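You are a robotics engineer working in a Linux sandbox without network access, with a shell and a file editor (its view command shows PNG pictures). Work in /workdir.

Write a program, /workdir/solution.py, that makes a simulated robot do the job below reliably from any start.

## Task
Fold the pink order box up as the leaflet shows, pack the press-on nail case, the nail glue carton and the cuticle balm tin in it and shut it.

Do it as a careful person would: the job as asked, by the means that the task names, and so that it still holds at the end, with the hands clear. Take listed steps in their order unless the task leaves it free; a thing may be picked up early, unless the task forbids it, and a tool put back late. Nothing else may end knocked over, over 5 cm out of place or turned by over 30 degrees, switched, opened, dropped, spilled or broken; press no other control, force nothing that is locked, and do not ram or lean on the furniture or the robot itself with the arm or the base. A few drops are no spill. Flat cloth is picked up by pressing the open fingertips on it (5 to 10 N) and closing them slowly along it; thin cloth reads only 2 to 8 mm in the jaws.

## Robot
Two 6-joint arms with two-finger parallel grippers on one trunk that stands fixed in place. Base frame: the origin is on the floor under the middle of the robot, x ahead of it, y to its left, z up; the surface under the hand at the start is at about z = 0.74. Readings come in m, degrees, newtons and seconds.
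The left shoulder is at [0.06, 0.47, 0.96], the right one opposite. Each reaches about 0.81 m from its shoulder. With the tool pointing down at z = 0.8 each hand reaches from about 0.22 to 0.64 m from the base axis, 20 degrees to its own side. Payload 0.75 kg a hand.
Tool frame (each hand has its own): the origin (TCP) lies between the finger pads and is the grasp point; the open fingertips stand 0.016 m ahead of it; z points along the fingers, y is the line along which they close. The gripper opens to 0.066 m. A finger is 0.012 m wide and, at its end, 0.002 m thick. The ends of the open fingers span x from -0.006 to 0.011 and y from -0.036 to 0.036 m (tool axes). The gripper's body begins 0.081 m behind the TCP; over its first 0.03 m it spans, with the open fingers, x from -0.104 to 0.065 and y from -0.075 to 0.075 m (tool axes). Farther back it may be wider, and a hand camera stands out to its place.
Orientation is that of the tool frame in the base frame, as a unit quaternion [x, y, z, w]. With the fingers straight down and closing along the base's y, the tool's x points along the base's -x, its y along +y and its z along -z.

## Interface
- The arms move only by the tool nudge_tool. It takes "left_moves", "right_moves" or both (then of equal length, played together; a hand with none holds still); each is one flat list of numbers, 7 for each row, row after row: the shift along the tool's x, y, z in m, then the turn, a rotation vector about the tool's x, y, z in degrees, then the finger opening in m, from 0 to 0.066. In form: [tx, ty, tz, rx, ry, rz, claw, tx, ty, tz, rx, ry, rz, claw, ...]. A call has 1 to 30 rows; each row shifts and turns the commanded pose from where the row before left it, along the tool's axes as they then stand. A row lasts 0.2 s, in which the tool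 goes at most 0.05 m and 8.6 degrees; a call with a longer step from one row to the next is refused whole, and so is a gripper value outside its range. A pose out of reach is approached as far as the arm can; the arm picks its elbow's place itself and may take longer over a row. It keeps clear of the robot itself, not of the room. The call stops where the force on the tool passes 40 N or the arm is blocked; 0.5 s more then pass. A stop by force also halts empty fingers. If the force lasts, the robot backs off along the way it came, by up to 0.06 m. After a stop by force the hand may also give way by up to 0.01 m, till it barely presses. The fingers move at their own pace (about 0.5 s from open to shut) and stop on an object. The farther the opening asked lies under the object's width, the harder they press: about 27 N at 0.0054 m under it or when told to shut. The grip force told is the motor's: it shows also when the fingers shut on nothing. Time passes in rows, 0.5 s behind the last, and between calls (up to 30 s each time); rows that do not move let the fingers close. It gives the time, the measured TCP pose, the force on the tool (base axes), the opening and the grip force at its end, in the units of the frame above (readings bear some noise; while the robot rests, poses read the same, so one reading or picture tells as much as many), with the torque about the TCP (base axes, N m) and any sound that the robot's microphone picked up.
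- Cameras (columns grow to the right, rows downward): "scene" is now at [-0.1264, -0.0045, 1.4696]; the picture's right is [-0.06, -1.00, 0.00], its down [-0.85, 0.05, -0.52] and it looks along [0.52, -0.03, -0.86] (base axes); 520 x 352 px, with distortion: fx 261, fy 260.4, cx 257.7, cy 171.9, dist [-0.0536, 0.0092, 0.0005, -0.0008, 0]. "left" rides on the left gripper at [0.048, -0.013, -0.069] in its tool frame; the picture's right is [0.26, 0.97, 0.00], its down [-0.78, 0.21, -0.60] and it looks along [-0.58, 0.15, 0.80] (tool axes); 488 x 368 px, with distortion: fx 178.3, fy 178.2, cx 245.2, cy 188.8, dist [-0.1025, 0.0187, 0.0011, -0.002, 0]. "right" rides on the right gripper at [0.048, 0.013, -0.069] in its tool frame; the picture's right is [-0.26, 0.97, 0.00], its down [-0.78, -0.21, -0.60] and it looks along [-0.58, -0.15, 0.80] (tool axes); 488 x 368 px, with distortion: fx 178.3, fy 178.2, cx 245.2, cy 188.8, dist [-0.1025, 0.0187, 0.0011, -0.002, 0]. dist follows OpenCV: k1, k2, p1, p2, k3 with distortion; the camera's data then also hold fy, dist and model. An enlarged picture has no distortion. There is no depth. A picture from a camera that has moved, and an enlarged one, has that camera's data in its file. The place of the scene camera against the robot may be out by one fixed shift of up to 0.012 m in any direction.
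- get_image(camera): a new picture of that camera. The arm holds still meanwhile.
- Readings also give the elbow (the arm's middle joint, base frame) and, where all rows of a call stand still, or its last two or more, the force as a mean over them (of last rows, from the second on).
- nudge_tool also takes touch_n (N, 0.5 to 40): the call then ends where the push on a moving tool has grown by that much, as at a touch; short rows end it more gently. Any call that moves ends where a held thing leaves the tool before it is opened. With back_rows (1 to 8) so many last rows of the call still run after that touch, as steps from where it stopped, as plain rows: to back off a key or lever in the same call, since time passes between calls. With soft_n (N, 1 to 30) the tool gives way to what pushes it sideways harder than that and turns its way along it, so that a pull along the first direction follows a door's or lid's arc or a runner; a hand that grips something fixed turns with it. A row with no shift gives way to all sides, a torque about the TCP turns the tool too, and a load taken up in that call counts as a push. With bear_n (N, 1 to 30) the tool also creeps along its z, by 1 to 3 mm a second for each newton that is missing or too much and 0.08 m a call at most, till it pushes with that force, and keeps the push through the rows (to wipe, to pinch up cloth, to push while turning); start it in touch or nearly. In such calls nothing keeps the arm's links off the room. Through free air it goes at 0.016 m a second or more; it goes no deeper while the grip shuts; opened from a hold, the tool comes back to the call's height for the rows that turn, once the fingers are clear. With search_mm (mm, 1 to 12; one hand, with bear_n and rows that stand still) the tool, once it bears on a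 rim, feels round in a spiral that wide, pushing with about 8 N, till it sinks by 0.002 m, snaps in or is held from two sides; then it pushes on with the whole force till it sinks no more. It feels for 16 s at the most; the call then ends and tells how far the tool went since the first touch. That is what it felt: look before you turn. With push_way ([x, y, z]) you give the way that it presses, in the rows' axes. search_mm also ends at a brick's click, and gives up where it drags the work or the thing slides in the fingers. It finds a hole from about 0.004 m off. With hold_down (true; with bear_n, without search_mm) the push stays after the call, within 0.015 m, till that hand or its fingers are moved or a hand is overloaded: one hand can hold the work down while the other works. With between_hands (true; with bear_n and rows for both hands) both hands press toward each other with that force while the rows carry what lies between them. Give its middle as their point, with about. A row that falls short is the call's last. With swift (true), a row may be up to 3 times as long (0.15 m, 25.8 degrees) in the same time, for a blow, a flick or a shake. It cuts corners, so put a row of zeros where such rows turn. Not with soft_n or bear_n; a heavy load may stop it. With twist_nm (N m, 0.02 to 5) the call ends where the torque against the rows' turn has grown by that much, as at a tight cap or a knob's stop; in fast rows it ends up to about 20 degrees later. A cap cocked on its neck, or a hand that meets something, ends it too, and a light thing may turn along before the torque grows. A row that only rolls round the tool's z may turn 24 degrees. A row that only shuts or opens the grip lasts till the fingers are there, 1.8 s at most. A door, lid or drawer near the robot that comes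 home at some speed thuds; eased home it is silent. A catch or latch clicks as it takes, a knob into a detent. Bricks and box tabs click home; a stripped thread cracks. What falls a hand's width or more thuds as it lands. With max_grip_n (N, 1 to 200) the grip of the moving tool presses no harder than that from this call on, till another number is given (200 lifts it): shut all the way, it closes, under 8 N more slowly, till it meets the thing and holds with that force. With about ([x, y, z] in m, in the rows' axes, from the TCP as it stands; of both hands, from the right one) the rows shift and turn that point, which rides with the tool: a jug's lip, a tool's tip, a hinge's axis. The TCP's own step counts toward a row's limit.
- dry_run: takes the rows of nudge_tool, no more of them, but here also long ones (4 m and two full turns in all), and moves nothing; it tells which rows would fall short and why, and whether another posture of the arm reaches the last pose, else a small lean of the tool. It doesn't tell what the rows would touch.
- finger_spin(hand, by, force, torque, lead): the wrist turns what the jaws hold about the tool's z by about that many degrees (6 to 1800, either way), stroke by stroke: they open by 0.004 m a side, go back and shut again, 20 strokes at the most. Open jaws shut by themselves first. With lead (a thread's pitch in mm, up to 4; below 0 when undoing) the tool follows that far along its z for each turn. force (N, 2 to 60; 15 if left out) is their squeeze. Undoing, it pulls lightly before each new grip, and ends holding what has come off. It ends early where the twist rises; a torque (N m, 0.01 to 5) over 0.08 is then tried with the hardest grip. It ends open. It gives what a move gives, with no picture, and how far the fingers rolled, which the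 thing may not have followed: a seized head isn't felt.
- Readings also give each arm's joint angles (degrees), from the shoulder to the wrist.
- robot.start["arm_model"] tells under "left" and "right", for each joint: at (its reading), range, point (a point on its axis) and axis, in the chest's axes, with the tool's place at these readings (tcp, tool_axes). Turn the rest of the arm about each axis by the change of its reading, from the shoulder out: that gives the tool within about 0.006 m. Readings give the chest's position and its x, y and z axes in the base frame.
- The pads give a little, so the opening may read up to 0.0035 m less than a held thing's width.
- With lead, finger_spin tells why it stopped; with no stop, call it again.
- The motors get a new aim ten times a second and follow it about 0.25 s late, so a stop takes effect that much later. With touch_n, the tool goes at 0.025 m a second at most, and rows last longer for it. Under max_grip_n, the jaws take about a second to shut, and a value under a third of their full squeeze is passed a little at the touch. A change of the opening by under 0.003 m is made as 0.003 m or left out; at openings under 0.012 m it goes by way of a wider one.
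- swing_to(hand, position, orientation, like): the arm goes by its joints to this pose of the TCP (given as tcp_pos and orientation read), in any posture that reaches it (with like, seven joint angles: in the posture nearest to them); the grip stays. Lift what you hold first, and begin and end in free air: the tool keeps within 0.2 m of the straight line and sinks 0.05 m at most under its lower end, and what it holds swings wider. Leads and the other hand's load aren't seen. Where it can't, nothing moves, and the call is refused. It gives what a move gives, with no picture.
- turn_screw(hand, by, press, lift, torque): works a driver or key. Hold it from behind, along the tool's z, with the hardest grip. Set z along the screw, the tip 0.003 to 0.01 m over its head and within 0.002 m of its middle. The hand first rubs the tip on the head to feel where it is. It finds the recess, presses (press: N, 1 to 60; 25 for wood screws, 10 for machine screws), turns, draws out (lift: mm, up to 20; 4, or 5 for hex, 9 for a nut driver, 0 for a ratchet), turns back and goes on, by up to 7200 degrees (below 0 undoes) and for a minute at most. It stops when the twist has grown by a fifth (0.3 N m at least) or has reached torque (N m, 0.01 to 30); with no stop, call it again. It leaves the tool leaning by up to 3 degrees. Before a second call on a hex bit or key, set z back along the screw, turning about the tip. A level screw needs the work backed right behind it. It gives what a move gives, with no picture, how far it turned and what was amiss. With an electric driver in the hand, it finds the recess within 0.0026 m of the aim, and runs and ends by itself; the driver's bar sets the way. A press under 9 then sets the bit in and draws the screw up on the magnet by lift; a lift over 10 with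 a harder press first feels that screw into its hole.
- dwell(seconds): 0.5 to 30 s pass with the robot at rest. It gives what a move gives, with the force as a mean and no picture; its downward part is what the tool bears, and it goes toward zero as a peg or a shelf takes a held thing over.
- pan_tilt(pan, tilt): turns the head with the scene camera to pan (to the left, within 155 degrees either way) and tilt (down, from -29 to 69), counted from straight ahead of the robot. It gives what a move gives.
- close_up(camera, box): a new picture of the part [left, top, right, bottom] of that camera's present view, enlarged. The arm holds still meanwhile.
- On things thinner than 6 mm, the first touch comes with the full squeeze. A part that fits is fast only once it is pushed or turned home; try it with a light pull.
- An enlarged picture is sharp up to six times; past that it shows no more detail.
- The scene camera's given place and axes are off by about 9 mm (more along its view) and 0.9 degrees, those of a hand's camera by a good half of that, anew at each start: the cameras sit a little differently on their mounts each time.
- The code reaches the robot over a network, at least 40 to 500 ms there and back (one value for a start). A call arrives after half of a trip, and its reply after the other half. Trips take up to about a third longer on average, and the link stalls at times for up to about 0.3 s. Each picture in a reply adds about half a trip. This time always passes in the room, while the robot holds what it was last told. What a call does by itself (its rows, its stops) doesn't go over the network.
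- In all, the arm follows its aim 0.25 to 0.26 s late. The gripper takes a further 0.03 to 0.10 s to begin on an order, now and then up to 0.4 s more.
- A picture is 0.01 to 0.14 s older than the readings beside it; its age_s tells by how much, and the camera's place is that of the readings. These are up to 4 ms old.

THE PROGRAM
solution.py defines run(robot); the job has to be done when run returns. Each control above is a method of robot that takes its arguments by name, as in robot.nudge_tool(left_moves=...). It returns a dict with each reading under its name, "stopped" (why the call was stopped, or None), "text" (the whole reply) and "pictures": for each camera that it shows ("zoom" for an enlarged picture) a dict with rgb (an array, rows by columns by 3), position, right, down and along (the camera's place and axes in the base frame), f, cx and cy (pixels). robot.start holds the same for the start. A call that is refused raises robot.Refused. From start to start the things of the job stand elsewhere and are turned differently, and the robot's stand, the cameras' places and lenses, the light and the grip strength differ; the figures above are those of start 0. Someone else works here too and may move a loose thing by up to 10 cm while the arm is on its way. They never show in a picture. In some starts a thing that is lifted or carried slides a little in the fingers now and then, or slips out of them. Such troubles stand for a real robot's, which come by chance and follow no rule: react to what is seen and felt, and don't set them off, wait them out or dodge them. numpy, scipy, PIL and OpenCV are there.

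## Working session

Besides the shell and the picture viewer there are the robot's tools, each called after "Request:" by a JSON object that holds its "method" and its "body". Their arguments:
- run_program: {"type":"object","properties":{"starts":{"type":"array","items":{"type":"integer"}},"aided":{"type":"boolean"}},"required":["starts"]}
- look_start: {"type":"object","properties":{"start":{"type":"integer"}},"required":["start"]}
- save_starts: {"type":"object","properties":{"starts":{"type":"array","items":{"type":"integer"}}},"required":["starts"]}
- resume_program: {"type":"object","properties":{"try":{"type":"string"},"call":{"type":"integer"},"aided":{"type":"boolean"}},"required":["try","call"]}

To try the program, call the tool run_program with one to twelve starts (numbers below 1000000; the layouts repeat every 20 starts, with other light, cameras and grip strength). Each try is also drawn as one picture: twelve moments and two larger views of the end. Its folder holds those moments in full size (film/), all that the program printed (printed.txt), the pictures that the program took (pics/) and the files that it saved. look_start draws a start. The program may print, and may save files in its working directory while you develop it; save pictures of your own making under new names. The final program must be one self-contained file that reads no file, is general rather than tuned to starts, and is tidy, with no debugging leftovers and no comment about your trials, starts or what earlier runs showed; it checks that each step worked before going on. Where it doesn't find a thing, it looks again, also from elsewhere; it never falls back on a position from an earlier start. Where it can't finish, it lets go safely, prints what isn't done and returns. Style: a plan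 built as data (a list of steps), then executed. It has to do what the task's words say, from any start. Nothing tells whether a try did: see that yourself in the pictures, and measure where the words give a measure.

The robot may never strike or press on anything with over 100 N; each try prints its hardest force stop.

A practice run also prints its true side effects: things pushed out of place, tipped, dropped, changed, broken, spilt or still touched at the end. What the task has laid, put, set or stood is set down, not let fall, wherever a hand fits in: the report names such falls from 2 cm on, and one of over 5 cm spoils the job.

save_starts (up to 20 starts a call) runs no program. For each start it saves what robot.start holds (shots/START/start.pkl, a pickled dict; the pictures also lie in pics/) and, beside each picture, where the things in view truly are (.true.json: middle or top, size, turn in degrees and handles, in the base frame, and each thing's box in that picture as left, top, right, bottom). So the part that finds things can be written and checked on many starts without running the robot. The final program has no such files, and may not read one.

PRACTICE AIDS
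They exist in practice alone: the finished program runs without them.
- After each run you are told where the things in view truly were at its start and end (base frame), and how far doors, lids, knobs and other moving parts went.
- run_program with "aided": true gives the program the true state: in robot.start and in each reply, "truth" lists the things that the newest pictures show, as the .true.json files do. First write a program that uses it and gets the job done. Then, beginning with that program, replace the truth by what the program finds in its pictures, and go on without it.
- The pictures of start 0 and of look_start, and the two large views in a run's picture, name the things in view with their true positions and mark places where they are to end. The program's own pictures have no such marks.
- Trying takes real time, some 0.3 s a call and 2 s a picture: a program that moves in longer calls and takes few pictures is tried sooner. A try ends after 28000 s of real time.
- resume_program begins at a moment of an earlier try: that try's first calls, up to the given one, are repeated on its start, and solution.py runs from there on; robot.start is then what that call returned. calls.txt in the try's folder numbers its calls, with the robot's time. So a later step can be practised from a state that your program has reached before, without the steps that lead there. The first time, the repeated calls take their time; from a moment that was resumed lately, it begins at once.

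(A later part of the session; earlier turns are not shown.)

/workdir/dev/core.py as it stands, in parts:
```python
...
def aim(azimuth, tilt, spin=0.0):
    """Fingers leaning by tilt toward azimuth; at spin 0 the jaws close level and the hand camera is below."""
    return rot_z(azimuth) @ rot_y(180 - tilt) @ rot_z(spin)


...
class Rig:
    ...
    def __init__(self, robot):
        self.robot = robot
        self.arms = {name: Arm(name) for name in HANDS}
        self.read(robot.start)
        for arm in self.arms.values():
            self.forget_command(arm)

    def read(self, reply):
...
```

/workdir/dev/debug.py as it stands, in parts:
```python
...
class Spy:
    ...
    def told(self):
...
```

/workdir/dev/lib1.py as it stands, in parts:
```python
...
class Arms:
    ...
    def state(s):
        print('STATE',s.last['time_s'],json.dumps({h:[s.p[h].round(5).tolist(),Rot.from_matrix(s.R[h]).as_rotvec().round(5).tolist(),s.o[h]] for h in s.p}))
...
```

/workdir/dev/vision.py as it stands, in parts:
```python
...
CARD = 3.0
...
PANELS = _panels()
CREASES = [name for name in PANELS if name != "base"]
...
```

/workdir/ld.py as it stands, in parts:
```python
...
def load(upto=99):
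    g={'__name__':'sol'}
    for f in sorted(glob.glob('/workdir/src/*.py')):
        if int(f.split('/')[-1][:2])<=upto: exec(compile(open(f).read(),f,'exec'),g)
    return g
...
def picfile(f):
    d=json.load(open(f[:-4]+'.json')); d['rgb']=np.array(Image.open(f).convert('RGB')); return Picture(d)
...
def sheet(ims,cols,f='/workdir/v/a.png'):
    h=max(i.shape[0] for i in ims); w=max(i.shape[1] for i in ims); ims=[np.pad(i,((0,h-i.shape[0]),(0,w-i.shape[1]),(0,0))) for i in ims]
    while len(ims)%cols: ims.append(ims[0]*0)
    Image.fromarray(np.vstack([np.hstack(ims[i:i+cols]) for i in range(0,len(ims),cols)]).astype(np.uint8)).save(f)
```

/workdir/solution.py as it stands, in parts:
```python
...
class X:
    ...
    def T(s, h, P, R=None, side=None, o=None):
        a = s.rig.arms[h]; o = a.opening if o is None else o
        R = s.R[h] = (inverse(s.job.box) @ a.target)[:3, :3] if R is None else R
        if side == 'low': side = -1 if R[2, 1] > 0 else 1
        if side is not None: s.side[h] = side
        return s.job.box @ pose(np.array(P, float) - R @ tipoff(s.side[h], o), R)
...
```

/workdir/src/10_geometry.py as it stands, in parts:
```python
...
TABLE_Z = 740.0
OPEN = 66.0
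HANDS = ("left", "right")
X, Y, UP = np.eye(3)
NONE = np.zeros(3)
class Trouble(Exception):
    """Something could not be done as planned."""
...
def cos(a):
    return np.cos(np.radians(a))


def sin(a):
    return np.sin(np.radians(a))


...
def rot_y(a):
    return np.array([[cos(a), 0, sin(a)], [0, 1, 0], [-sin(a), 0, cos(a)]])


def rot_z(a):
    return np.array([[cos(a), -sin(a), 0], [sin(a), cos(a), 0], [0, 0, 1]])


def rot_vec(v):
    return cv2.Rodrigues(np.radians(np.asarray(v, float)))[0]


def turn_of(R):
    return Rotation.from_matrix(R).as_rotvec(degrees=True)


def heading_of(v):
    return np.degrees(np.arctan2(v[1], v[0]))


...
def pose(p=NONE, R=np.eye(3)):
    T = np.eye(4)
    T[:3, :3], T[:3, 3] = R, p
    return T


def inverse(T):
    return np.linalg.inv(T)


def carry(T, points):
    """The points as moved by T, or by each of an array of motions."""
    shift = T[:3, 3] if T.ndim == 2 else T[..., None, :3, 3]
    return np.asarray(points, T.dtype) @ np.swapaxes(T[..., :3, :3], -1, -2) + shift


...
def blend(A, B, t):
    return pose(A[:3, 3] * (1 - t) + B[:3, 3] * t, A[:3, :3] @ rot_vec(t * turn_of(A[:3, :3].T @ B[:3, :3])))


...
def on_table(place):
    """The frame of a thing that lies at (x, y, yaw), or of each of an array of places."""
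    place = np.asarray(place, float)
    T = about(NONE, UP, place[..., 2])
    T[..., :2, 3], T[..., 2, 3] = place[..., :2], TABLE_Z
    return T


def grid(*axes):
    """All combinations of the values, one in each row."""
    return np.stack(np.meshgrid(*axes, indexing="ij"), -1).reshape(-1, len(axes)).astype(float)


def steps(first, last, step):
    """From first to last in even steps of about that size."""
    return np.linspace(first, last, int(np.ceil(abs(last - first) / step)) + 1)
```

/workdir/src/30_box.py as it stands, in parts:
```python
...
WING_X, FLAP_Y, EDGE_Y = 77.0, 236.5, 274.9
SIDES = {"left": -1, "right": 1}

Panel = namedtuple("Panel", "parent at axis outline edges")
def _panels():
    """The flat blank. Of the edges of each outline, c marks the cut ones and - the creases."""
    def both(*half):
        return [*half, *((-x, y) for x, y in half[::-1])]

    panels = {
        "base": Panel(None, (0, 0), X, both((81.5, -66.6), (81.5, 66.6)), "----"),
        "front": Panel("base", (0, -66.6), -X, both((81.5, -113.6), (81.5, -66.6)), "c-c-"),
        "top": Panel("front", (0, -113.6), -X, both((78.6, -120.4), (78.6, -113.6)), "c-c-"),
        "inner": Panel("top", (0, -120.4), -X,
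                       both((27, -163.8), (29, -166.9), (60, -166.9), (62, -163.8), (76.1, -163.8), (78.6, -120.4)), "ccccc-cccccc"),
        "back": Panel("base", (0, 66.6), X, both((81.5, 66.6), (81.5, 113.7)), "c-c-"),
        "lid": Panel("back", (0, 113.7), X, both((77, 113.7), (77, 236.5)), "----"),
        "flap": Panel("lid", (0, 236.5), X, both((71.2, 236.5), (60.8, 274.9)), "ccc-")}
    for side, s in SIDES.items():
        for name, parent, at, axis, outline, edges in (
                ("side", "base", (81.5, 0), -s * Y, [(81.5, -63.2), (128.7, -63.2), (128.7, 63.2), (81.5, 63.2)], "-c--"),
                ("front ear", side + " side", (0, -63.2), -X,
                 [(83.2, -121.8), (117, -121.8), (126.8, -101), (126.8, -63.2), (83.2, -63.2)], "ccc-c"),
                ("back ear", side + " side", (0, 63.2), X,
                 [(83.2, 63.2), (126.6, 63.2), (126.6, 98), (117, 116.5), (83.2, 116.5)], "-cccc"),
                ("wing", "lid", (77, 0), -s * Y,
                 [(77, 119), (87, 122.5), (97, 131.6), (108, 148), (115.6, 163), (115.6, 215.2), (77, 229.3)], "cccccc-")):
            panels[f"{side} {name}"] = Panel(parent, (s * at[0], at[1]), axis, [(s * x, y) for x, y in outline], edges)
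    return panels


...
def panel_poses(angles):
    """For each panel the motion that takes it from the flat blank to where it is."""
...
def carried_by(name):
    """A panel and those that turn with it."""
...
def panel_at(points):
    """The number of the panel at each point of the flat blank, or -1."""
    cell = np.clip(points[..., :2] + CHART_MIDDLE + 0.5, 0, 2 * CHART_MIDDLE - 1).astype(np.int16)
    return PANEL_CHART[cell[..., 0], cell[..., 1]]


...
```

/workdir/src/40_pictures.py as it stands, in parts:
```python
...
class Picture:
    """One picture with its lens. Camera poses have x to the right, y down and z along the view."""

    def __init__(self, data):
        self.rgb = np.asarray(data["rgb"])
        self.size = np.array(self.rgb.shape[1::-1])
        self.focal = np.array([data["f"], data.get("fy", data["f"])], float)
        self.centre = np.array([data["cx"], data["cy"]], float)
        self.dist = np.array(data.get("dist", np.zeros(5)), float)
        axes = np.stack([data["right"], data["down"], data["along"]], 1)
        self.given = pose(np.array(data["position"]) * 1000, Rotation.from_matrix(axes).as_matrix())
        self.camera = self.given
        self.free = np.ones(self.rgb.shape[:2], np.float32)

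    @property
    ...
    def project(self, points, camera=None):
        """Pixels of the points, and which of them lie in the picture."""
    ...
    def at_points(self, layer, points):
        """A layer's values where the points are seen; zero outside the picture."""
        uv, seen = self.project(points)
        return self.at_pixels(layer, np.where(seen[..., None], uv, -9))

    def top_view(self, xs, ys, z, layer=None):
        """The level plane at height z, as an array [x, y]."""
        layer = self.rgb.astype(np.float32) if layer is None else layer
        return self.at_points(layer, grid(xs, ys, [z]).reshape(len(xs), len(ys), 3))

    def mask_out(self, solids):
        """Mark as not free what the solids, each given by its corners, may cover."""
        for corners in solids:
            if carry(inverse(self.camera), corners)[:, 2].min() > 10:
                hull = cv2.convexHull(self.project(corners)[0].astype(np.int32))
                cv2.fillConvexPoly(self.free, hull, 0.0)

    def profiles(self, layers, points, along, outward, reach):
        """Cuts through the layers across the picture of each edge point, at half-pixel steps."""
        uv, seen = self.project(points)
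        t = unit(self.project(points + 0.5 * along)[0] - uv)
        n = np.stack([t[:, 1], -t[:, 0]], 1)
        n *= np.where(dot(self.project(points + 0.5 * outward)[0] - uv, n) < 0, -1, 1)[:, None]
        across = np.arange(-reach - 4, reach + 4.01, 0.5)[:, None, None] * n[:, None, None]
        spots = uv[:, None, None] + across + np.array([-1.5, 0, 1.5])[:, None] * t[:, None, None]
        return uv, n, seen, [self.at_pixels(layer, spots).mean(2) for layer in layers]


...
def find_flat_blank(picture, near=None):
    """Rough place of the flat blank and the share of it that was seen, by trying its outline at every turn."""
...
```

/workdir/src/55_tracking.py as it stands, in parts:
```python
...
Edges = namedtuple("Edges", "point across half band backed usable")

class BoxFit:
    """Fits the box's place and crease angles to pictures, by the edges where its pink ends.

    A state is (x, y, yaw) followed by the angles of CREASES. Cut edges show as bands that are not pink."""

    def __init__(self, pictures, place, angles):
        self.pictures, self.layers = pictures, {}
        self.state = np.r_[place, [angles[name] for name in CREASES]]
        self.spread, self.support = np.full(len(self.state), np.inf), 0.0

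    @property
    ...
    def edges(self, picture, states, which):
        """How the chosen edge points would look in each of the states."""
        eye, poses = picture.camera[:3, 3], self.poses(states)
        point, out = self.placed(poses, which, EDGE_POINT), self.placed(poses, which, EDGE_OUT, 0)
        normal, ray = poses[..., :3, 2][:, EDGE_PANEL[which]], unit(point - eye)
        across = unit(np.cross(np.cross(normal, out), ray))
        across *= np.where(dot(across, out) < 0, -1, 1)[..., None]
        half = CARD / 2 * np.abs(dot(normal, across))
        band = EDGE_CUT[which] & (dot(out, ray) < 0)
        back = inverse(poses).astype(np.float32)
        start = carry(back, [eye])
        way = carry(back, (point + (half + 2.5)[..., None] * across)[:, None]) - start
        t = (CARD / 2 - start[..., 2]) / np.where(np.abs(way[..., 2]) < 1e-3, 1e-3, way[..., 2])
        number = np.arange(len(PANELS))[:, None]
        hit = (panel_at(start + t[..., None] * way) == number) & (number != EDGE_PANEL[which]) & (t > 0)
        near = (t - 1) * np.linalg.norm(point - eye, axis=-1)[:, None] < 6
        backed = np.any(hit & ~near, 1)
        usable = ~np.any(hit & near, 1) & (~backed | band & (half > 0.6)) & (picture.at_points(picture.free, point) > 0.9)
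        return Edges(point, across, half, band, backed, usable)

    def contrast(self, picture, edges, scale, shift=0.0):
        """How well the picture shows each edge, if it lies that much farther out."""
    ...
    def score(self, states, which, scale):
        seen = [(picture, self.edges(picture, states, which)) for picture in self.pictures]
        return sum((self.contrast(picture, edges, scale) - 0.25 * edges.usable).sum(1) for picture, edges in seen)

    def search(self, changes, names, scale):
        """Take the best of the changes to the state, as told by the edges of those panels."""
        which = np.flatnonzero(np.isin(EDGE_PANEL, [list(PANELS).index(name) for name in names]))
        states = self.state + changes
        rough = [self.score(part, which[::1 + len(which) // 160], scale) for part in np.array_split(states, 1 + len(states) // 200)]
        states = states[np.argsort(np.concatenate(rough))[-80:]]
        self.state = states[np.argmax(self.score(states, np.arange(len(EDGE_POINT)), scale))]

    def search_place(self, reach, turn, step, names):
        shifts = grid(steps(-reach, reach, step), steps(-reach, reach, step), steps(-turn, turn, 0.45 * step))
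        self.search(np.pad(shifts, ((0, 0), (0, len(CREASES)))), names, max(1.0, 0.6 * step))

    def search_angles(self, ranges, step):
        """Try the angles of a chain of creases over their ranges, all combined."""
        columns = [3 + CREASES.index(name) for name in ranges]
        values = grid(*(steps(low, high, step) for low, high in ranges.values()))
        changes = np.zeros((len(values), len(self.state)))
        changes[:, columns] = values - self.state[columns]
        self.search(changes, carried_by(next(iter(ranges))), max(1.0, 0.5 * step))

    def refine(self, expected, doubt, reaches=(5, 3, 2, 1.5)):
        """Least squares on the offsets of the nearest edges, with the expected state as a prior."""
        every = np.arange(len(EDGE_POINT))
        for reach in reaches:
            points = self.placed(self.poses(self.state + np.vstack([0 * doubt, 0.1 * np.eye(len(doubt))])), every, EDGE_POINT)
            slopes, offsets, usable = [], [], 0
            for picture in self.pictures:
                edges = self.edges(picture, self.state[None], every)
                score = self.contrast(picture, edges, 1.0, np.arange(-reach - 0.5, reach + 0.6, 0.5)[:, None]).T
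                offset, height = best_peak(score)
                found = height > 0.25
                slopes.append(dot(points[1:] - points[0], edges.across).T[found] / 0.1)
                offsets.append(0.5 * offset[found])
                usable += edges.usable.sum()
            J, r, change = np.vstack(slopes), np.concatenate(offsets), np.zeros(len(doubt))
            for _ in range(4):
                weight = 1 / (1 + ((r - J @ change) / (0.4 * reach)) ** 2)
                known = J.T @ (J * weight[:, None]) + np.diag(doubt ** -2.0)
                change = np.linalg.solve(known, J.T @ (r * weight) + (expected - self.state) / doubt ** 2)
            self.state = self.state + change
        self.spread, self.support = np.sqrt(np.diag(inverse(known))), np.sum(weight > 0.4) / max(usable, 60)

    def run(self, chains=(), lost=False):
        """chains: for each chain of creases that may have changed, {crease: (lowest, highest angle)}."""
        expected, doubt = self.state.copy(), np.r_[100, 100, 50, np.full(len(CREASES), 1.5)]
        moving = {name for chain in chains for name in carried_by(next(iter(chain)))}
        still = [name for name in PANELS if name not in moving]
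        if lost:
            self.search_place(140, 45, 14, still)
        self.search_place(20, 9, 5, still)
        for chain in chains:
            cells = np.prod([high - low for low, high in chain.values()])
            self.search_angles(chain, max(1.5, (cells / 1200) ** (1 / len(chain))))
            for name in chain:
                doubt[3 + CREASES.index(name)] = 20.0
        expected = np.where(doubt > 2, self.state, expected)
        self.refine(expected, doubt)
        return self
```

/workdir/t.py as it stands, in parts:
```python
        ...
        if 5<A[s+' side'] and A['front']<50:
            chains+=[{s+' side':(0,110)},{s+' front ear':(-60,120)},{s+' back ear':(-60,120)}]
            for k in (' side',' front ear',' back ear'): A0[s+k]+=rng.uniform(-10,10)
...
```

```bash
cd /workdir && cat > q.py <<'E'
from ld import *
ims=[]
for f in ('040_start5/pics/361_zoom.png','040_start5/pics/408_zoom.png'):
    p=picfile('runs/'+f); c=(slice(70,300),slice(40,300))
    m=p.magenta; g=p.grey
    for im in (p.rgb, np.repeat(np.clip(m*2.5+40,0,255)[...,None],3,2), np.repeat(np.clip(m/g*400+40,0,255)[...,None],3,2)):
        ims.append(cv2.resize(im[c].astype(np.uint8),None,fx=2.5,fy=2.5,interpolation=cv2.INTER_CUBIC))
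sheet(ims,3)
E
python3 q.py
```

```text
(no output)
```

View /workdir/v/a.png

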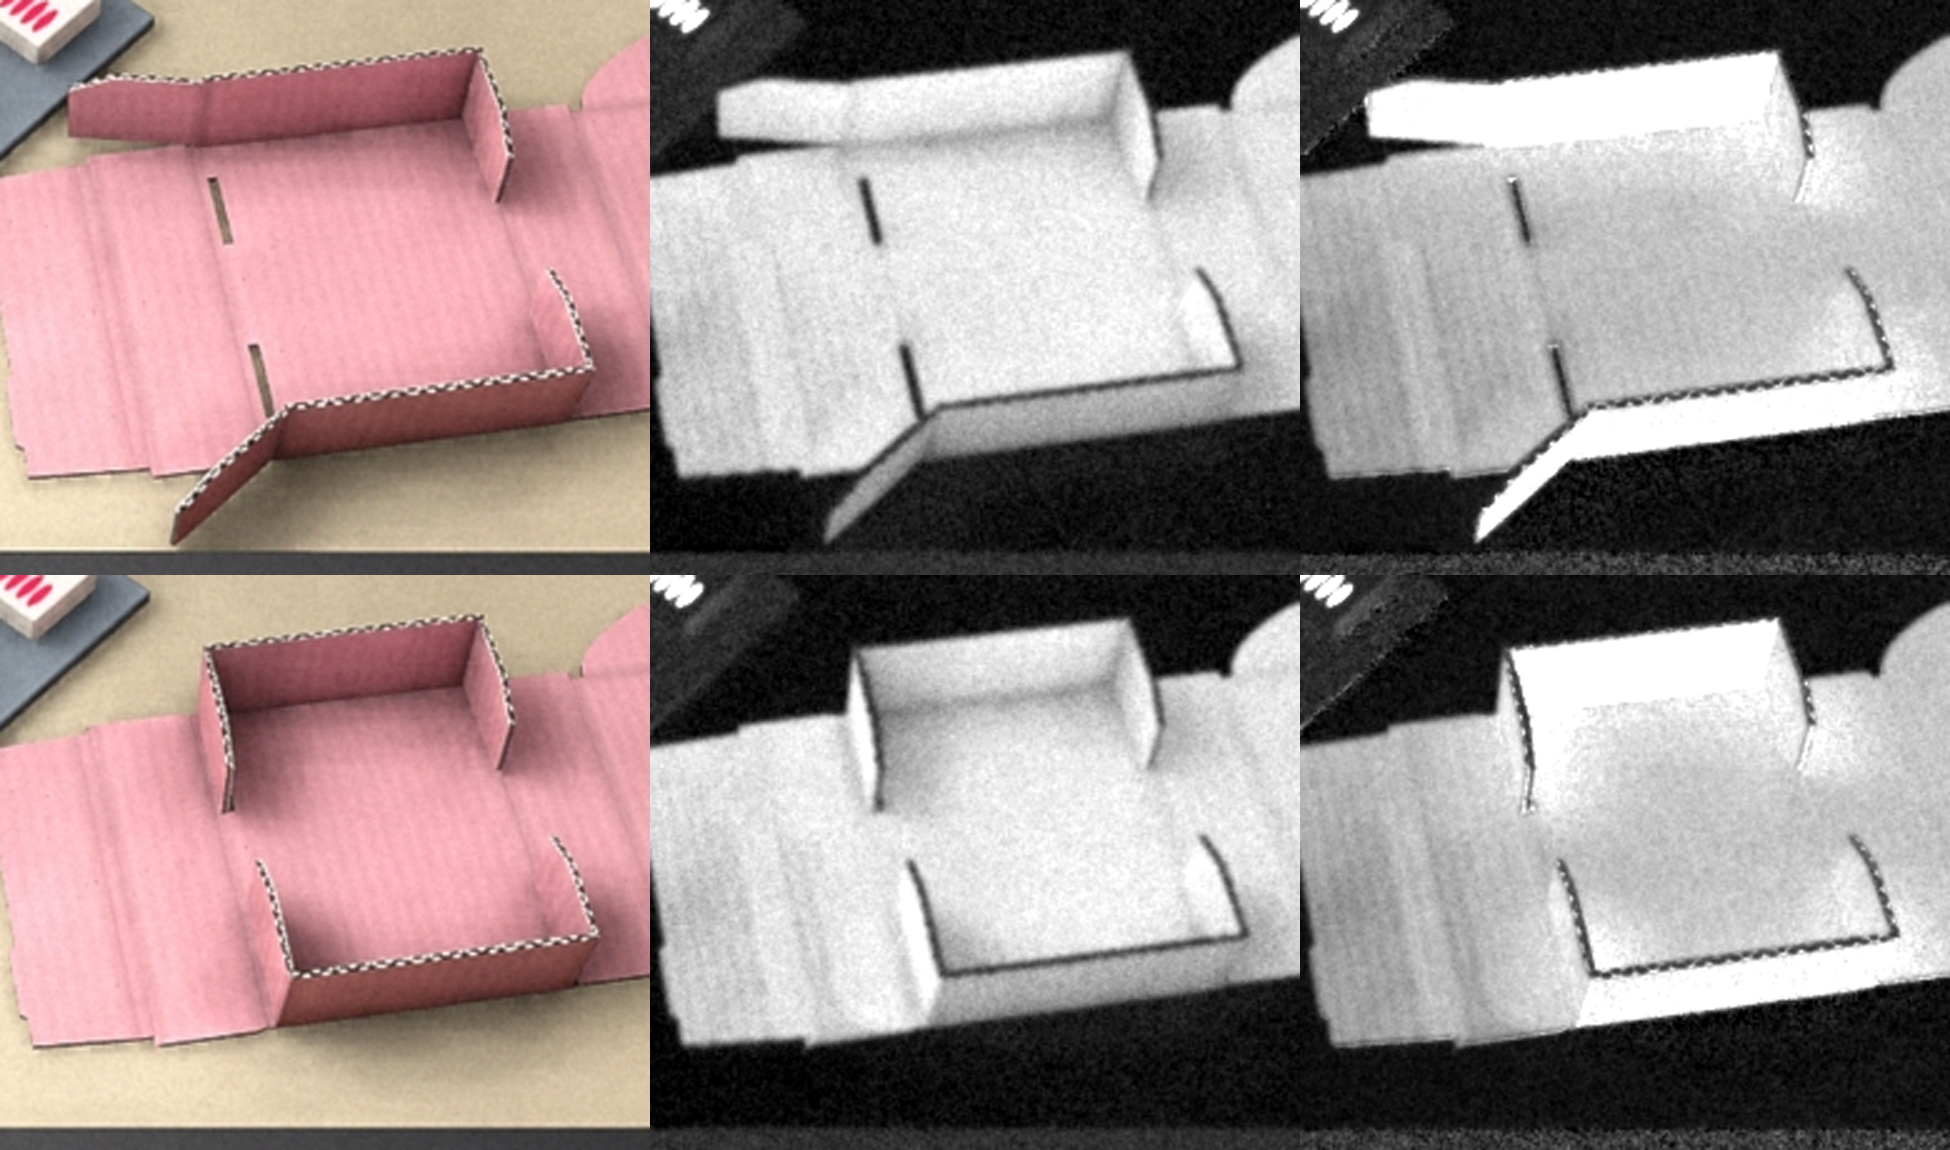

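```bash
cd /workdir && python3 - <<'E'
s=open('src/55_tracking.py').read()
old=s[s.index("        back = inverse(poses).astype(np.float32)"):s.index("        return Edges(point")]
new='''        back, number = inverse(poses).astype(np.float32), np.arange(len(PANELS))[:, None]
        start = carry(back, [eye])

        def crossings(offset):
            """How far behind the edge a ray that passes it by that much meets each of the other panels."""
            way = carry(back, (point + offset[..., None] * across)[:, None]) - start
            t = (CARD / 2 - start[..., 2]) / np.where(np.abs(way[..., 2]) < 1e-3, 1e-3, way[..., 2])
            hit = (panel_at(start + t[..., None] * way) == number) & (number != EDGE_PANEL[which]) & (t > 0)
            return np.where(hit, (t - 1) * np.linalg.norm(point - eye, axis=-1)[:, None], np.inf).min(1)

        outside, inside = crossings(half + 2.5), crossings(-half - 2.5)
        backed = outside < np.inf
        usable = (outside > 6) & (inside > -1) & (~backed | band & (half > 0.6)) & (picture.at_points(picture.free, point) > 0.9)
'''
s=s.replace(old,new)
s=s.replace('''        return sum((self.contrast(picture, edges, scale) - 0.25 * edges.usable).sum(1) for picture, edges in seen)''',
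'''        shifts = np.array([-0.8, 0.8])[:, None, None] * scale
        return sum((self.contrast(picture, edges, scale, shifts).max(0) - 0.3 * edges.usable).sum(1) for picture, edges in seen)''')
s=s.replace('''    def refine(self, expected, doubt, reaches=(5, 3, 2, 1.5)):''','''    def refine(self, expected, doubt, every, reaches):''').replace("        every = np.arange(len(EDGE_POINT))\n","")
s=s.replace('''    def search(self, changes, names, scale):
        """Take the best of the changes to the state, as told by the edges of those panels."""
        which = np.flatnonzero(np.isin(EDGE_PANEL, [list(PANELS).index(name) for name in names]))
''','''    def search(self, changes, which, scale):
        """Take the best of the changes to the state, as told first by the chosen edges and then by all."""
''')
s=s.replace("carried_by(next(iter(ranges))), max","edges_of(carried_by(next(iter(ranges)))), max").replace("def search_place(self, reach, turn, step, names)","def search_place(self, reach, turn, step, which)").replace("len(CREASES)))), names, max","len(CREASES)))), which, max")
s=s.replace("still = [name for name in PANELS if name not in moving]","still = edges_of(set(PANELS) - moving)")
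s=s.replace("        self.search_place(20, 9, 5, still)\n","        self.search_place(20, 9, 5, still)\n        self.refine(expected, doubt, still, (5, 3))\n")
s=s.replace("self.refine(expected, doubt)\n","self.refine(expected, doubt, edges_of(PANELS), (4, 3, 2, 1.5))\n")
s=s.replace('''

class BoxFit''','''

def edges_of(names):
    return np.flatnonzero(np.isin(EDGE_PANEL, [list(PANELS).index(name) for name in names]))


class BoxFit''').replace("self.score(states, np.arange(len(EDGE_POINT)), scale)","self.score(states, edges_of(PANELS), scale)")
open('src/55_tracking.py','w').write(s)
E
python3 t.py
```

```text
[  9.5   3.5 -16.7  -0.5   1.    0.2]
039_start5/pics/246_zoom.png 1.4s sup 0.74 [-0.1  0.7  0.1] {'right side': (-1.3, 0.4)}
039_start5/pics/271_zoom.png 1.3s sup 0.72 [-0.1  0.7 -0.6] {'right side': (-1.2, 0.4), 'right front ear': (-1.4, 1.5), 'right back ear': (2.4, 0.8)}
039_start5/pics/296_zoom.png 1.3s sup 0.70 [0.2 0.5 0.1] {'left front ear': (13.9, 0.6), 'right side': (-1.4, 0.4), 'right front ear': (74.1, 2.5), 'right back ear': (1.6, 0.8)}
040_start5/pics/312_zoom.png 1.3s sup 0.81 [ 1.2  0.8 -1. ] {'right front ear': (-1.5, 0.6), 'right back ear': (4.0, 0.9)}
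040_start5/pics/336_zoom.png 1.3s sup 0.76 [ 0.1  0.4 -0.1] {'left front ear': (-1.3, 0.9), 'right side': (-26.8, 0.4), 'right front ear': (35.5, 0.5), 'right back ear': (3.0, 0.8)}
040_start5/pics/361_zoom.png 1.3s sup 0.78 [ 0.6  1.1 -0.1] {'left front ear': (-1.6, 0.8), 'left back ear': (-2.7, 0.6), 'right side': (-27.0, 0.4), 'right front ear': (35.3, 0.6), 'right back ear': (3.0, 0.8)}
040_start5/pics/386_zoom.png 1.3s sup 0.84 [ 0.4  1.  -0.4] {'left back ear': (-2.6, 0.5), 'right front ear': (3.1, 0.8), 'right back ear': (-2.1, 1.0)}
040_start5/pics/408_zoom.png 1.3s sup 0.78 [ 1.1  0.7 -0.9] {'left front ear': (3.3, 0.5), 'left back ear': (-2.5, 0.6), 'right front ear': (3.0, 0.8), 'right back ear': (-1.9, 1.0)}
040_start5/pics/425_zoom.png 1.3s sup 0.71 [ 0.6  0.5 -0.6] {'left front ear': (3.3, 0.5), 'left back ear': (-2.0, 0.8), 'right front ear': (2.7, 0.9), 'right back ear': (-1.8, 1.0)}
045_start5/pics/516_zoom.png 0.4s sup 0.85 [ 1.  -0.7 -0.2] {}
052_start5/pics/560_zoom.png 1.2s sup 0.65 [ 1.7 -0.  -0.3] {'lid': (-1.4, 1.5), 'flap': (1.9, 1.7), 'left wing': (3.5, 1.3), 'right wing': (-1.5, 1.9)}
054_start5/pics/629_zoom.png 1.3s sup 0.79 [ 1.6 -0.8  0.1] {'back': (-2.5, 1.0), 'lid': (3.2, 1.5), 'flap': (-1.3, 1.0)}
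064_start5/pics/623_zoom.png 1.2s sup 0.66 [ 1.5 -0.7  0. ] {'back': (-1.7, 1.6), 'left wing': (-2.5, 1.1), 'right wing': (-23.9, 0.6)}
068_start5/pics/668_zoom.png 1.2s sup 0.58 [ 1.9 -1.1  0.4] {'lid': (13.1, 20.0), 'flap': (-31.3, 20.0), 'left side': (2.6, 0.8), 'left wing': (-49.8, 20.0)}
```

```bash
cd /workdir && python3 - <<'E'
s=open('src/55_tracking.py').read()
old=s[s.index("    def run(self, chains=(), lost=False):"):]
new='''    def run(self, chains=(), lost=False):
        """chains: for each chain of creases that may have changed, {crease: (lowest, highest angle)}.

        The angles are sought both near the expected ones and over their whole ranges; the better fit is kept."""
        doubt = np.r_[100, 100, 50, np.full(len(CREASES), 1.5)]
        still = edges_of(set(PANELS) - {name for chain in chains for name in carried_by(next(iter(chain)))})
        if lost:
            self.search_place(140, 45, 14, still)
        self.search_place(20, 9, 5, still)
        self.refine(self.state, doubt, still, (5, 3))
        expected, angles, fits = self.state, self.angles, []
        doubt[[3 + CREASES.index(name) for chain in chains for name in chain]] = 20.0
        for span in (12, 360) if chains else (0,):
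            self.state = expected
            for chain in chains:
                ranges = {name: np.clip(angles[name] + np.array([-span, span]), *limits) for name, limits in chain.items()}
                cells = np.prod([np.ptp(limits) for limits in ranges.values()])
                self.search_angles(ranges, max(2.0, (cells / 700) ** (1 / len(chain))))
            self.refine(self.state, doubt, edges_of(PANELS), (4, 3, 2, 1.5))
            fits.append((self.score(self.state[None], edges_of(PANELS), 1.0)[0] - span / 180, self.state, self.spread, self.support))
        _, self.state, self.spread, self.support = max(fits, key=lambda fit: fit[0])
        return self
'''
s=s.replace(old,new)
open('src/55_tracking.py','w').write(s)
s=open('src/40_pictures.py').read()
s=s.replace("""        self.free = np.ones(self.rgb.shape[:2], np.float32)
""","""        dark = ((self.grey < 75) & (self.magenta < 20)).astype(np.uint8)
        dark = cv2.morphologyEx(dark, cv2.MORPH_OPEN, np.ones((5, 5), np.uint8))
        self.free = 1 - cv2.dilate(dark, np.ones((9, 9), np.uint8)).astype(np.float32)
""")
old=s[s.index("    def mask_out"):s.index("    def profiles")]
s=s.replace(old,'''    def cover(self, solids):
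        """The pixels that the solids, each given by its corners, take up."""
        mask = np.zeros(self.rgb.shape[:2], np.float32)
        for corners in solids:
            cv2.fillConvexPoly(mask, cv2.convexHull(np.round(self.project(corners)[0]).astype(np.int32)), 1.0)
        return mask

''')
s=s.replace('''    """One picture with its lens. Camera poses have x to the right, y down and z along the view."""''','''    """One picture with its lens. Camera poses have x to the right, y down and z along the view.

    free marks the pixels that are well away from anything as dark as the robot."""''')
open('src/40_pictures.py','w').write(s)
s=open('t.py').read()
s=s.replace("chains+=[{s+' side':(0,110)},{s+' front ear':(-60,120)},{s+' back ear':(-60,120)}]","chains+=[{s+' side':(0,110),s+' front ear':(-60,120)},{s+' back ear':(-60,120)}]")
open('t.py','w').write(s)
E
python3 t.py; python3 -c "
import json;d=json.load(open('shots/5/pics/000_scene.true.json'))
for t in (d if isinstance(d,list) else d.get('things',d)):
    if not t['name'].startswith('pink order box '): print(t)"
```

```text
[  9.5   3.5 -16.7  -0.5   1.    0.2]
039_start5/pics/246_zoom.png 1.8s sup 0.79 [-1.2  0.6  0.2] {'right front ear': (-3.7, 20.0)}
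039_start5/pics/271_zoom.png 1.7s sup 0.81 [-0.8  0.9 -0.6] {'right front ear': (-5.7, 20.0), 'right back ear': (3.0, 0.8), 'right wing': (-1.4, 1.2)}
039_start5/pics/296_zoom.png 1.8s sup 0.75 [0.4 0.6 0. ] {'flap': (-1.3, 0.9), 'left front ear': (14.0, 0.6), 'right side': (-1.5, 0.4), 'right back ear': (1.7, 0.8), 'right wing': (-1.6, 1.2)}
040_start5/pics/312_zoom.png 1.8s sup 0.79 [ 1.2  0.8 -1. ] {'right front ear': (-1.5, 0.6), 'right back ear': (4.0, 0.9)}
040_start5/pics/336_zoom.png 1.8s sup 0.82 [ 0.5  0.4 -0.2] {'right front ear': (-1.4, 0.6), 'right back ear': (-1.9, 1.0)}
040_start5/pics/361_zoom.png 1.7s sup 0.84 [ 1.   1.1 -0.2] {'left back ear': (-2.7, 0.6), 'right front ear': (-1.3, 0.6), 'right back ear': (-1.9, 0.9)}
040_start5/pics/386_zoom.png 1.8s sup 0.82 [ 0.3  1.  -0.4] {'left back ear': (-2.6, 0.5), 'right front ear': (3.1, 0.8), 'right back ear': (-2.1, 1.0)}
040_start5/pics/408_zoom.png 1.8s sup 0.78 [ 1.   0.7 -0.9] {'left front ear': (3.3, 0.5), 'left back ear': (-2.5, 0.6), 'right front ear': (3.1, 0.8), 'right back ear': (-2.0, 1.0)}
040_start5/pics/425_zoom.png 1.8s sup 0.70 [ 0.4  0.5 -0.6] {'left front ear': (3.3, 0.5), 'left back ear': (-2.1, 0.8), 'right front ear': (2.9, 0.9), 'right back ear': (-2.0, 1.1)}
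045_start5/pics/516_zoom.png 0.4s sup 0.85 [ 0.8 -0.8 -0.2] {'front': (-1.2, 1.1), 'left wing': (1.3, 1.0), 'right wing': (-2.0, 1.1)}
052_start5/pics/560_zoom.png 1.3s sup 0.78 [ 1.5 -0.3 -0.3] {'lid': (-1.8, 1.7), 'flap': (1.6, 1.7), 'left wing': (2.8, 1.3), 'right wing': (-1.8, 1.9)}
054_start5/pics/629_zoom.png 1.3s sup 0.82 [ 1.7 -0.8  0.1] {'back': (-2.9, 1.1), 'lid': (3.8, 1.6), 'flap': (-1.4, 1.0)}
064_start5/pics/623_zoom.png 1.3s sup 0.86 [ 0.  -1.6 -0. ] {'back': (5.5, 2.9), 'lid': (-5.3, 2.9), 'left wing': (1.6, 2.0), 'right wing': (-1.2, 0.7)}
068_start5/pics/668_zoom.png 1.3s sup 0.83 [ 2.  -0.8  0.3] {'lid': (12.0, 20.0), 'flap': (-12.0, 20.0), 'left wing': (-12.0, 20.0)}
{'name': 'pink order box', 'centre': [0.327, -0.139, 0.741], 'size': [0.163, 0.133, 0.003], 'yaw': -146.0, 'tilt': 0, 'foot_top_z': [0.74, 0.743], 'box': [272, 202, 334, 258]}
{'name': 'press-on nail case', 'centre': [0.509, -0.004, 0.756], 'size': [0.08, 0.045, 0.017], 'yaw': -132.0, 'tilt': 0, 'foot_top_z': [0.748, 0.765], 'box': [251, 171, 275, 191]}
{'name': 'nail glue carton', 'centre': [0.45, 0.05, 0.756], 'size': [0.07, 0.026, 0.017], 'yaw': -132.0, 'tilt': 0, 'foot_top_z': [0.748, 0.765], 'box': [238, 184, 257, 202]}
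{'name': 'cuticle balm tin', 'centre': [0.394, 0.1, 0.756], 'size': [0.042, 0.042, 0.017], 'yaw': -132.0, 'tilt': 0, 'foot_top_z': [0.748, 0.765], 'box': [226, 198, 238, 211]}
{'name': 'order board', 'centre': [0.45, 0.05, 0.744], 'size': [0.12, 0.24, 0.008], 'yaw': -132.0, 'tilt': 0, 'foot_top_z': [0.74, 0.748], 'box': [211, 168, 282, 226]}
```

```bash
cd /workdir && sed -i 's/self.refine(self.state, doubt, edges_of(PANELS), (4, 3, 2, 1.5))/self.refine(expected, doubt, edges_of(PANELS), (4, 3, 2, 1.5))/' src/55_tracking.py && cat > src/20_arms.py <<'E'
# ---------------------------------------------------------------- arms

UPPER_ARM, ELBOW_SET, FOREARM, WRIST_TO_TCP = np.hypot(60.0, 300.0), np.degrees(np.arctan2(60, 300)), 300.0, 199.7
TIP = np.array([4.0, 0.0, 15.5])
JOINT_LAG = np.array([0.12, 0.55, 0.42, 0.2, 0.17, 0.13])
JOINT_SAG = np.array([0.0, 0.9, 0.45, 0.0, 0.0, 0.0])
JOINT_SPRING = np.array([65.0, 265.0, 227.0, 60.0, 60.0, 30.0])  # N m a radian
CAMERA_MOUNT = {"left": pose([47.8, -12.7, -69.3], rot_vec([-31.16, -23.98, 72.44])),
                "right": pose([47.8, 12.7, -69.3], rot_vec([-25.67, -33.40, 100.81]))}


class Arm:
    """One arm: its kinematics, the errors of its joint readings and the pose it was last told."""

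    def __init__(self, name):
        self.name = name
        self.shoulder = np.array([60.0, -470.0 * SIDES[name], 960.0])
        self.offset, self.mount = np.zeros(6), CAMERA_MOUNT[name]
        self.sag, self.lead, self.push = JOINT_SAG, np.zeros(6), NONE
        self.q = self.goal = self.told = None
        self.opening = self.gap = OPEN

    def fk(self, q):
        upper = rot_z(q[0]) @ rot_y(q[1] + ELBOW_SET)
        fore = rot_z(q[0]) @ rot_y(q[1] + q[2])
        R = fore @ rot_z(q[3]) @ rot_y(q[4]) @ rot_z(q[5])
        return pose(self.shoulder + upper[:, 2] * UPPER_ARM + fore[:, 2] * FOREARM + R[:, 2] * WRIST_TO_TCP, R)

    def ik(self, T):
        """Joint angles for one pose or for an array of poses."""
        x, y, z = np.moveaxis(T[..., :3, 3] - T[..., :3, 2] * WRIST_TO_TCP - self.shoulder, -1, 0)
        bend = np.arccos(np.clip((x * x + y * y + z * z - UPPER_ARM ** 2 - FOREARM ** 2) / (2 * UPPER_ARM * FOREARM), -1, 1))
        up = np.arctan2(np.hypot(x, y), z) - np.arctan2(FOREARM * np.sin(bend), UPPER_ARM + FOREARM * np.cos(bend))
        turn, slope = np.arctan2(y, x)[..., None], (up + bend)[..., None]
        out = np.cos(turn) * T[..., 0, :3] + np.sin(turn) * T[..., 1, :3]
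        v = np.cos(turn) * T[..., 1, :3] - np.sin(turn) * T[..., 0, :3]
        u, w = np.cos(slope) * out - np.sin(slope) * T[..., 2, :3], np.sin(slope) * out + np.cos(slope) * T[..., 2, :3]
        wrist = [np.arctan2(v[..., 2], u[..., 2]), np.arccos(np.clip(w[..., 2], -1, 1)), np.arctan2(w[..., 1], -w[..., 0])]
        return np.degrees(np.stack([turn[..., 0], up, bend, *wrist], -1)) + [0, -ELBOW_SET, ELBOW_SET, 0, 0, 0]

    def joints_for(self, T):
        """The readings at which the tool truly is at T."""
        return self.ik(T) - self.offset

    @staticmethod
    def slack(q, spin=True):
        """Degrees left to the nearest joint limit or awkward posture."""
        q = np.moveaxis(q, -1, 0)
        return np.min([68 - q[1], q[1] + 60, (q[2] - 24) / 2, 160 - q[2], 120 - abs(q[3]), q[4] - 12, 122 - q[4],
                       172 - spin * abs(q[5])], 0)

    def forearm(self, T):
        """Points along the forearm for each of an array of tool poses."""
        q, wrist = self.ik(T), T[..., :3, 3] - T[..., :3, 2] * WRIST_TO_TCP
        slope = q[..., 1] + q[..., 2]
        along = np.stack([cos(q[..., 0]) * sin(slope), sin(q[..., 0]) * sin(slope), cos(slope)], -1)
        return wrist[..., None, :] - np.linspace(0, FOREARM, 7)[:, None] * along[..., None, :]

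    def levers(self, q):
        """Metres that the fingertips go for a radian of each joint."""
        tips = [carry(self.fk(q + e), TIP) for e in np.vstack([np.zeros(6), 0.01 * np.eye(6)])]
        return (np.array(tips[1:]) - tips[0]) / 1000 / np.radians(0.01)

    def give(self, way):
        """Millimetres that the fingertips yield that way for each newton."""
        return 1000 * np.sum((self.levers(self.goal) @ way) ** 2 / JOINT_SPRING)

    def command(self, q, opening, push):
        """The pose to tell the arm next, so that it comes to q and presses with that force."""
        wind_up = np.degrees(self.levers(q) @ push / JOINT_SPRING) if np.any(push) else 0
        self.lead = np.clip(self.lead + 8 * (q - self.goal), -JOINT_LAG, JOINT_LAG)
        self.goal, self.opening, self.push = q, opening, push
        self.told = self.fk(q - self.sag + self.lead + wind_up)
        return self.told

    def forget_command(self, sunk=False):
        """After a stop the robot takes its measured pose as the commanded one."""
        self.told = self.fk(self.q - 0.7 * sunk * JOINT_SAG * [0, 1, 0.2, 0, 0, 0])
        self.goal, self.lead, self.push = self.q, np.zeros(6), NONE

    @property
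    def tool(self):
        """Where the tool truly is."""
        return self.fk(self.q + self.offset)

    @property
    def target(self):
        """Where the tool was last meant to be."""
        return self.fk(self.goal + self.offset)


class Rig:
    """Both arms, moved in joint space with their friction and sag made up for."""

    def __init__(self, robot):
        self.robot, self.clicks = robot, 0
        self.arms = {name: Arm(name) for name in HANDS}
        self.read(robot.start)
        for arm in self.arms.values():
            arm.forget_command()

    def read(self, reply):
        self.clicks += " ".join(re.findall(r"heard:.*", reply["text"])).count("click")
        for name, arm in self.arms.items():
            R = Rotation.from_quat(reply[name + "_orientation"]).as_matrix()
            arm.q = arm.ik(pose(np.array(reply[name + "_tcp_pos"]) * 1000, R))
            arm.gap = reply[name + "_opening"] * 1000
        return reply

    def anchor(self, arm, T):
        """In free air: give the arm an absolute pose, so that what it was told is known again."""
        try:
            self.read(self.robot.swing_to(hand=arm.name, position=list(T[:3, 3] / 1000),
                                          orientation=list(Rotation.from_matrix(T[:3, :3]).as_quat())))
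        except self.robot.Refused:
            return
        arm.told, arm.goal, arm.lead, arm.sag, arm.push = T, arm.ik(T), np.zeros(6), JOINT_SAG, NONE

    def send(self, tracks, **options):
        """One call with a row for each (joints, opening, push); tells why it stopped, if it did."""
        before, moves = {arm: dict(vars(arm)) for arm in tracks}, {}
        for arm, track in tracks.items():
            poses = [arm.told] + [arm.command(*row) for row in track]
            shifts = [inverse(A) @ B for A, B in zip(poses, poses[1:])]
            moves[arm.name + "_moves"] = [float(value) for shift, row in zip(shifts, track)
                                          for value in (*shift[:3, 3] / 1000, *turn_of(shift[:3, :3]), row[1] / 1000)]
        try:
            reply = self.read(self.robot.nudge_tool(**moves, **options))
        except self.robot.Refused as refusal:
            for arm in tracks:
                vars(arm).update(before[arm])
            raise Trouble(f"a move was refused: {refusal}") from None
        return reply["stopped"] or ("out of reach" if "short" in reply["text"] else None)

    def play(self, tracks, rest=0, **options):
        """Run {arm: [(joints, opening, push), ...]}. Card that leaves the fingers is no reason to stop."""
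        count = max(len(track) for track in tracks.values()) + rest
        tracks = {arm: list(track) + [track[-1]] * (count - len(track)) for arm, track in tracks.items()}
        first = 0
        while first < count:
            why = self.send({arm: track[first:first + 30] for arm, track in tracks.items()}, **options)
            if not why:
                first += 30
                continue
            if "left the tool" not in why:
                for arm in self.arms.values():
                    arm.forget_command()
                raise Trouble(f"a move was stopped: {why}")
            first = min(count, first + int(re.search(r"row (\d+)", why + " row 1").group(1)))
            rejoin = {}
            for arm in self.arms.values():
                q, opening, push = tracks[arm][first - 1] if arm in tracks else (arm.goal, arm.opening, arm.push)
                arm.forget_command(sunk=push[2] > -10)
                rejoin[arm] = [(arm.q + (q - arm.q) * t, opening, push * t) for t in steps(0, 1, 0.25)[1:]]
            self.send(rejoin, **options)

    @staticmethod
    def track(arm, waypoints, speed, by_joints=False):
        """Rows that lead through the waypoints (true pose, opening, push) at about that speed (mm a second)."""
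        track, A, qa, opening, push = [], arm.target, arm.goal, arm.opening, arm.push
        for B, new_opening, new_push in waypoints:
            qb = arm.joints_for(B)
            if arm.slack(qb) < min(-3, arm.slack(qa)):
                raise Trouble(f"the {arm.name} hand cannot reach {B[:3, 3].round()}")
            needs = [np.linalg.norm(B[:3, 3] - A[:3, 3]) / (0.2 * speed), np.linalg.norm(turn_of(A[:3, :3].T @ B[:3, :3])) / 6,
                     np.linalg.norm(new_push - push) / 3, by_joints * np.linalg.norm((qb - qa) / [3.5, 3.5, 4, 5, 5, 6])]
            for t in steps(0, max(needs) + 1e-6, 1)[1:] / (max(needs) + 1e-6):
                q = qa + (qb - qa) * t if by_joints else arm.joints_for(blend(A, B, t))
                track.append((q, opening + (new_opening - opening) * t, push + (new_push - push) * t))
            A, qa, opening, push = B, qb, new_opening, new_push
        return track

    def grip(self, arm, opening, **options):
        self.play({arm: [(arm.goal, opening, arm.push)]}, rest=4, **options)
        return arm.gap

    def dwell(self, seconds):
        self.read(self.robot.dwell(seconds=seconds))

    def settle(self, arm, tolerance=1.0):
        """In free air: trim the command until the tool is where it was meant to be."""
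        for _ in range(4):
            if np.linalg.norm(arm.tool[:3, 3] - arm.target[:3, 3]) < tolerance:
                break
            miss = np.clip(arm.goal - arm.q, -2, 2)
            lead = np.clip(arm.lead + 12 * miss, -JOINT_LAG, JOINT_LAG)
            arm.sag, arm.lead = arm.sag - 0.8 * miss * (lead * arm.lead > 0), lead
            self.play({arm: [(arm.goal, arm.opening, arm.push)]}, rest=1)
E
python3 - <<'E'
s=open('/workdir/src/10_geometry.py').read()
s=s.replace('HANDS = ("left", "right")\n','SIDES = {"left": -1, "right": 1}\n').replace('''def heading_of(v):''','''def aim(heading, lean, spin=0.0):
    """Fingers down but for a lean toward the heading; at spin 0 the jaws close level."""
    return rot_z(heading) @ rot_y(180 - lean) @ rot_z(spin)


def heading_of(v):''')
open('/workdir/src/10_geometry.py','w').write(s)
s=open('/workdir/src/30_box.py').read().replace('SIDES = {"left": -1, "right": 1}\n','')
open('/workdir/src/30_box.py','w').write(s)
s=open('/workdir/src/20_arms.py').read().replace('in HANDS','in SIDES')
open('/workdir/src/20_arms.py','w').write(s)
E
cat > src/45_room.py <<'E'
# ---------------------------------------------------------------- room for the hands and the box

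PLATE_X, PLATE_TOP = 180.0, 836.0
BODY_BLOCKS = np.array([((-30, 26), (-75, 75), (-100, -76)), ((-28, 26), (-28, 28), (-225, -100)),
                        ((-114, -60), (-22, 22), (-138, -95)), ((-60, -28), (-14, 14), (-135, -112)),
                        ((26, 66), (-24, 24), (-90, -68))], float)
FINGER_BLOCKS = np.array([((-2, 10), (0, 4), (6, 15.5)), ((-6, 13), (0, 9), (-4, 6)), ((-12, 16), (0, 14), (-15, -4)),
                          ((-20, 18), (0, 21), (-45, -15)), ((-25, 22), (0, 26), (-81, -45))], float)
FIELD_CORNER, FIELD_CELL = np.array([-168.0, -150.0, -264.0], np.float32), 3.0


def _distance_field(blocks):
    cells = (grid(*3 * [np.arange(110)]) * FIELD_CELL + FIELD_CORNER).astype(np.float32)
    field = np.full(len(cells), 60.0, np.float32)
    for block in blocks:
        d = np.abs(cells - block.mean(1)) - np.ptp(block, axis=1) / 2
        field = np.minimum(field, np.linalg.norm(np.maximum(d, 0), axis=1) + np.minimum(d.max(1), 0))
    return field.reshape(110, 110, 110)


def _block_points(blocks, step):
    return np.vstack([grid(*(steps(low, high, step) for low, high in block)) for block in blocks])


BODY_FIELD, FINGER_FIELD = _distance_field(BODY_BLOCKS), _distance_field(FINGER_BLOCKS)
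BODY_POINTS = _block_points(BODY_BLOCKS, 60)
FINGER_POINTS = np.vstack([grid(block[0], block[1, 1:], block[2, 1:]) for block in FINGER_BLOCKS])
BODY_CORNERS = np.vstack([grid([-30, 26], [-75, 75], [-76]), grid([-114], [-22, 22], [-138, -95]), grid([66], [-24, 24], [-68])])


def hand_points(opening):
    """Points all over the gripper, in its own axes."""
    finger = FINGER_POINTS + opening / 2 * Y
    return np.vstack([BODY_POINTS, finger, finger * [1, -1, 1]])


def hand_gap(tools, points, opening=None):
    """For each tool pose, the gripper's distance from the nearest of the points; without an opening, its body's."""
    def nearest(field, local):
        cell = np.clip((local - FIELD_CORNER) / FIELD_CELL + 0.5, 0, len(field) - 1).astype(np.int16)
        return field[cell[..., 0], cell[..., 1], cell[..., 2]].min(-1, initial=60)

    local = carry(inverse(tools).astype(np.float32), points)
    gap = nearest(BODY_FIELD, local)
    if opening is None:
        return gap
    local[..., 1] = np.abs(local[..., 1]) - opening / 2
    return np.minimum(gap, nearest(FINGER_FIELD, local))


def plate_gap(points):
    """Distance of each point from the robot's own plate."""
    return np.maximum(points[..., 0] - PLATE_X, points[..., 2] - PLATE_TOP)


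class Ground:
    """A map of what is not bare table. What is neither dark nor close to an article is taken to be tall."""

    CELL, HIDDEN_X = 5.0, 235.0
    XS, YS = np.arange(0, 900, CELL), np.arange(-800, 800, CELL)

    def __init__(self):
        self.dark = self.other = np.zeros((len(self.XS), len(self.YS)), bool)
        self.low_gap = self.tall_gap = None

    def survey(self, picture, place, angles, low_spots):
        def grown(mask, by):
            return cv2.dilate(mask.astype(np.uint8), cv2.getStructuringElement(cv2.MORPH_ELLIPSE, (2 * by + 1,) * 2)) > 0

        def signed_distance(mask):
            inside, outside = (cv2.distanceTransform(m.astype(np.uint8), cv2.DIST_L2, 5) for m in (mask, ~mask))
            return self.CELL * (np.minimum(outside, 200) - inside)

        view = cv2.blur(picture.top_view(self.XS, self.YS, TABLE_Z), (2, 2)) + 1
        solids = [carry(on_table(place) @ T, [(x, y, CARD) for x, y in PANELS[name].outline]) for name, T in panel_poses(angles).items()]
        box = grown(picture.top_view(self.XS, self.YS, TABLE_Z, picture.cover(solids)) > 0.3, 3)
        grey, tint = view.mean(2), np.log(view[..., ::2] / view[..., 1:2])
        ring = grown(box, 8) & ~box & (grey > 70)
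        dark = grey < 0.42 * np.median(grey[ring])
        other = ~grown(dark, 2) & (np.linalg.norm(tint - np.median(tint[ring], 0), axis=2) > 0.075)
        other = ~grown(~grown(grown(~grown(~other, 1), 1), 3), 3)
        self.dark, self.other = np.where(box, self.dark, dark), np.where(box, self.other, other)
        cells = grid(self.XS, self.YS).reshape(*grey.shape, 1, 2)
        low = np.linalg.norm(cells - np.reshape(low_spots, (-1, 2)), axis=-1).min(-1, initial=999) < 105
        self.low_gap = signed_distance((self.dark | self.other) & (cells[..., 0, 0] > self.HIDDEN_X))
        self.tall_gap = signed_distance(self.other & ~low)

    def gap(self, points):
        """Distance of each point from the things on the table and from its edge."""
        i = np.clip((points[..., 0] - self.XS[0]) / self.CELL + 0.5, 0, len(self.XS) - 1).astype(np.int16)
        j = np.clip((points[..., 1] - self.YS[0]) / self.CELL + 0.5, 0, len(self.YS) - 1).astype(np.int16)
        height = points[..., 2] - TABLE_Z
        return np.minimum(np.maximum(self.low_gap[i, j], height - 25), self.tall_gap[i, j] + np.maximum(height - 15, 0) / 2.3)

    def hand_room(self, tools):
        """For each tool pose, how far the gripper's body is from the table, the things on it and the plate."""
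        points = carry(tools, BODY_CORNERS)
        return np.minimum(np.minimum(self.gap(points), plate_gap(points)), points[..., 2] - TABLE_Z - 5).min(-1)

    def box_room(self, frames, points):
        """For each of the box's frames, how far those points of it are from other things; flat card fits under the plate."""
        placed = carry(frames, points)
        return np.minimum(self.gap(placed), plate_gap(placed) + np.where(points[:, 2] > 8, -10, 60)).min(-1)
E
cat > q.py <<'E'
from ld import *
ims=[]
for n in range(20):
    st=pickle.load(open(f'shots/{n}/start.pkl','rb')); p=Picture(st['pictures']['scene']); T=json.load(open(f'shots/{n}/pics/000_scene.true.json'))
    place,share=find_flat_blank(p); g=Ground(); spots=[np.array(t['centre'][:2])*1000 for t in T if t['name'] in('press-on nail case','nail glue carton','cuticle balm tin')]
    g.survey(p,place,{},spots); v=p.top_view(g.XS,g.YS,TABLE_Z).astype(np.uint8); v=cv2.resize(v,None,fx=1.5,fy=1.5)
    for m,c in ((g.low_gap<0,(0,0,255)),(g.tall_gap<0,(255,0,0))):
        cs,_=cv2.findContours(cv2.resize(m.astype(np.uint8),None,fx=1.5,fy=1.5),cv2.RETR_LIST,cv2.CHAIN_APPROX_NONE); cv2.drawContours(v,cs,-1,c,1)
    ims.append(v[::-1,::-1][:230])
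sheet(ims,4)
E
time python3 q.py
```

```text
Traceback (most recent call last):
  File "/workdir/q.py", line 5, in <module>
    place,share=find_flat_blank(p); g=Ground(); spots=[np.array(t['centre'][:2])*1000 for t in T if t['name'] in('press-on nail case','nail glue carton','cuticle balm tin')]
                                                                                                    ~^^^^^^^^
TypeError: string indices must be integers, not 'str'

real	0m1.619s
user	0m1.552s
sys	0m0.231s
```

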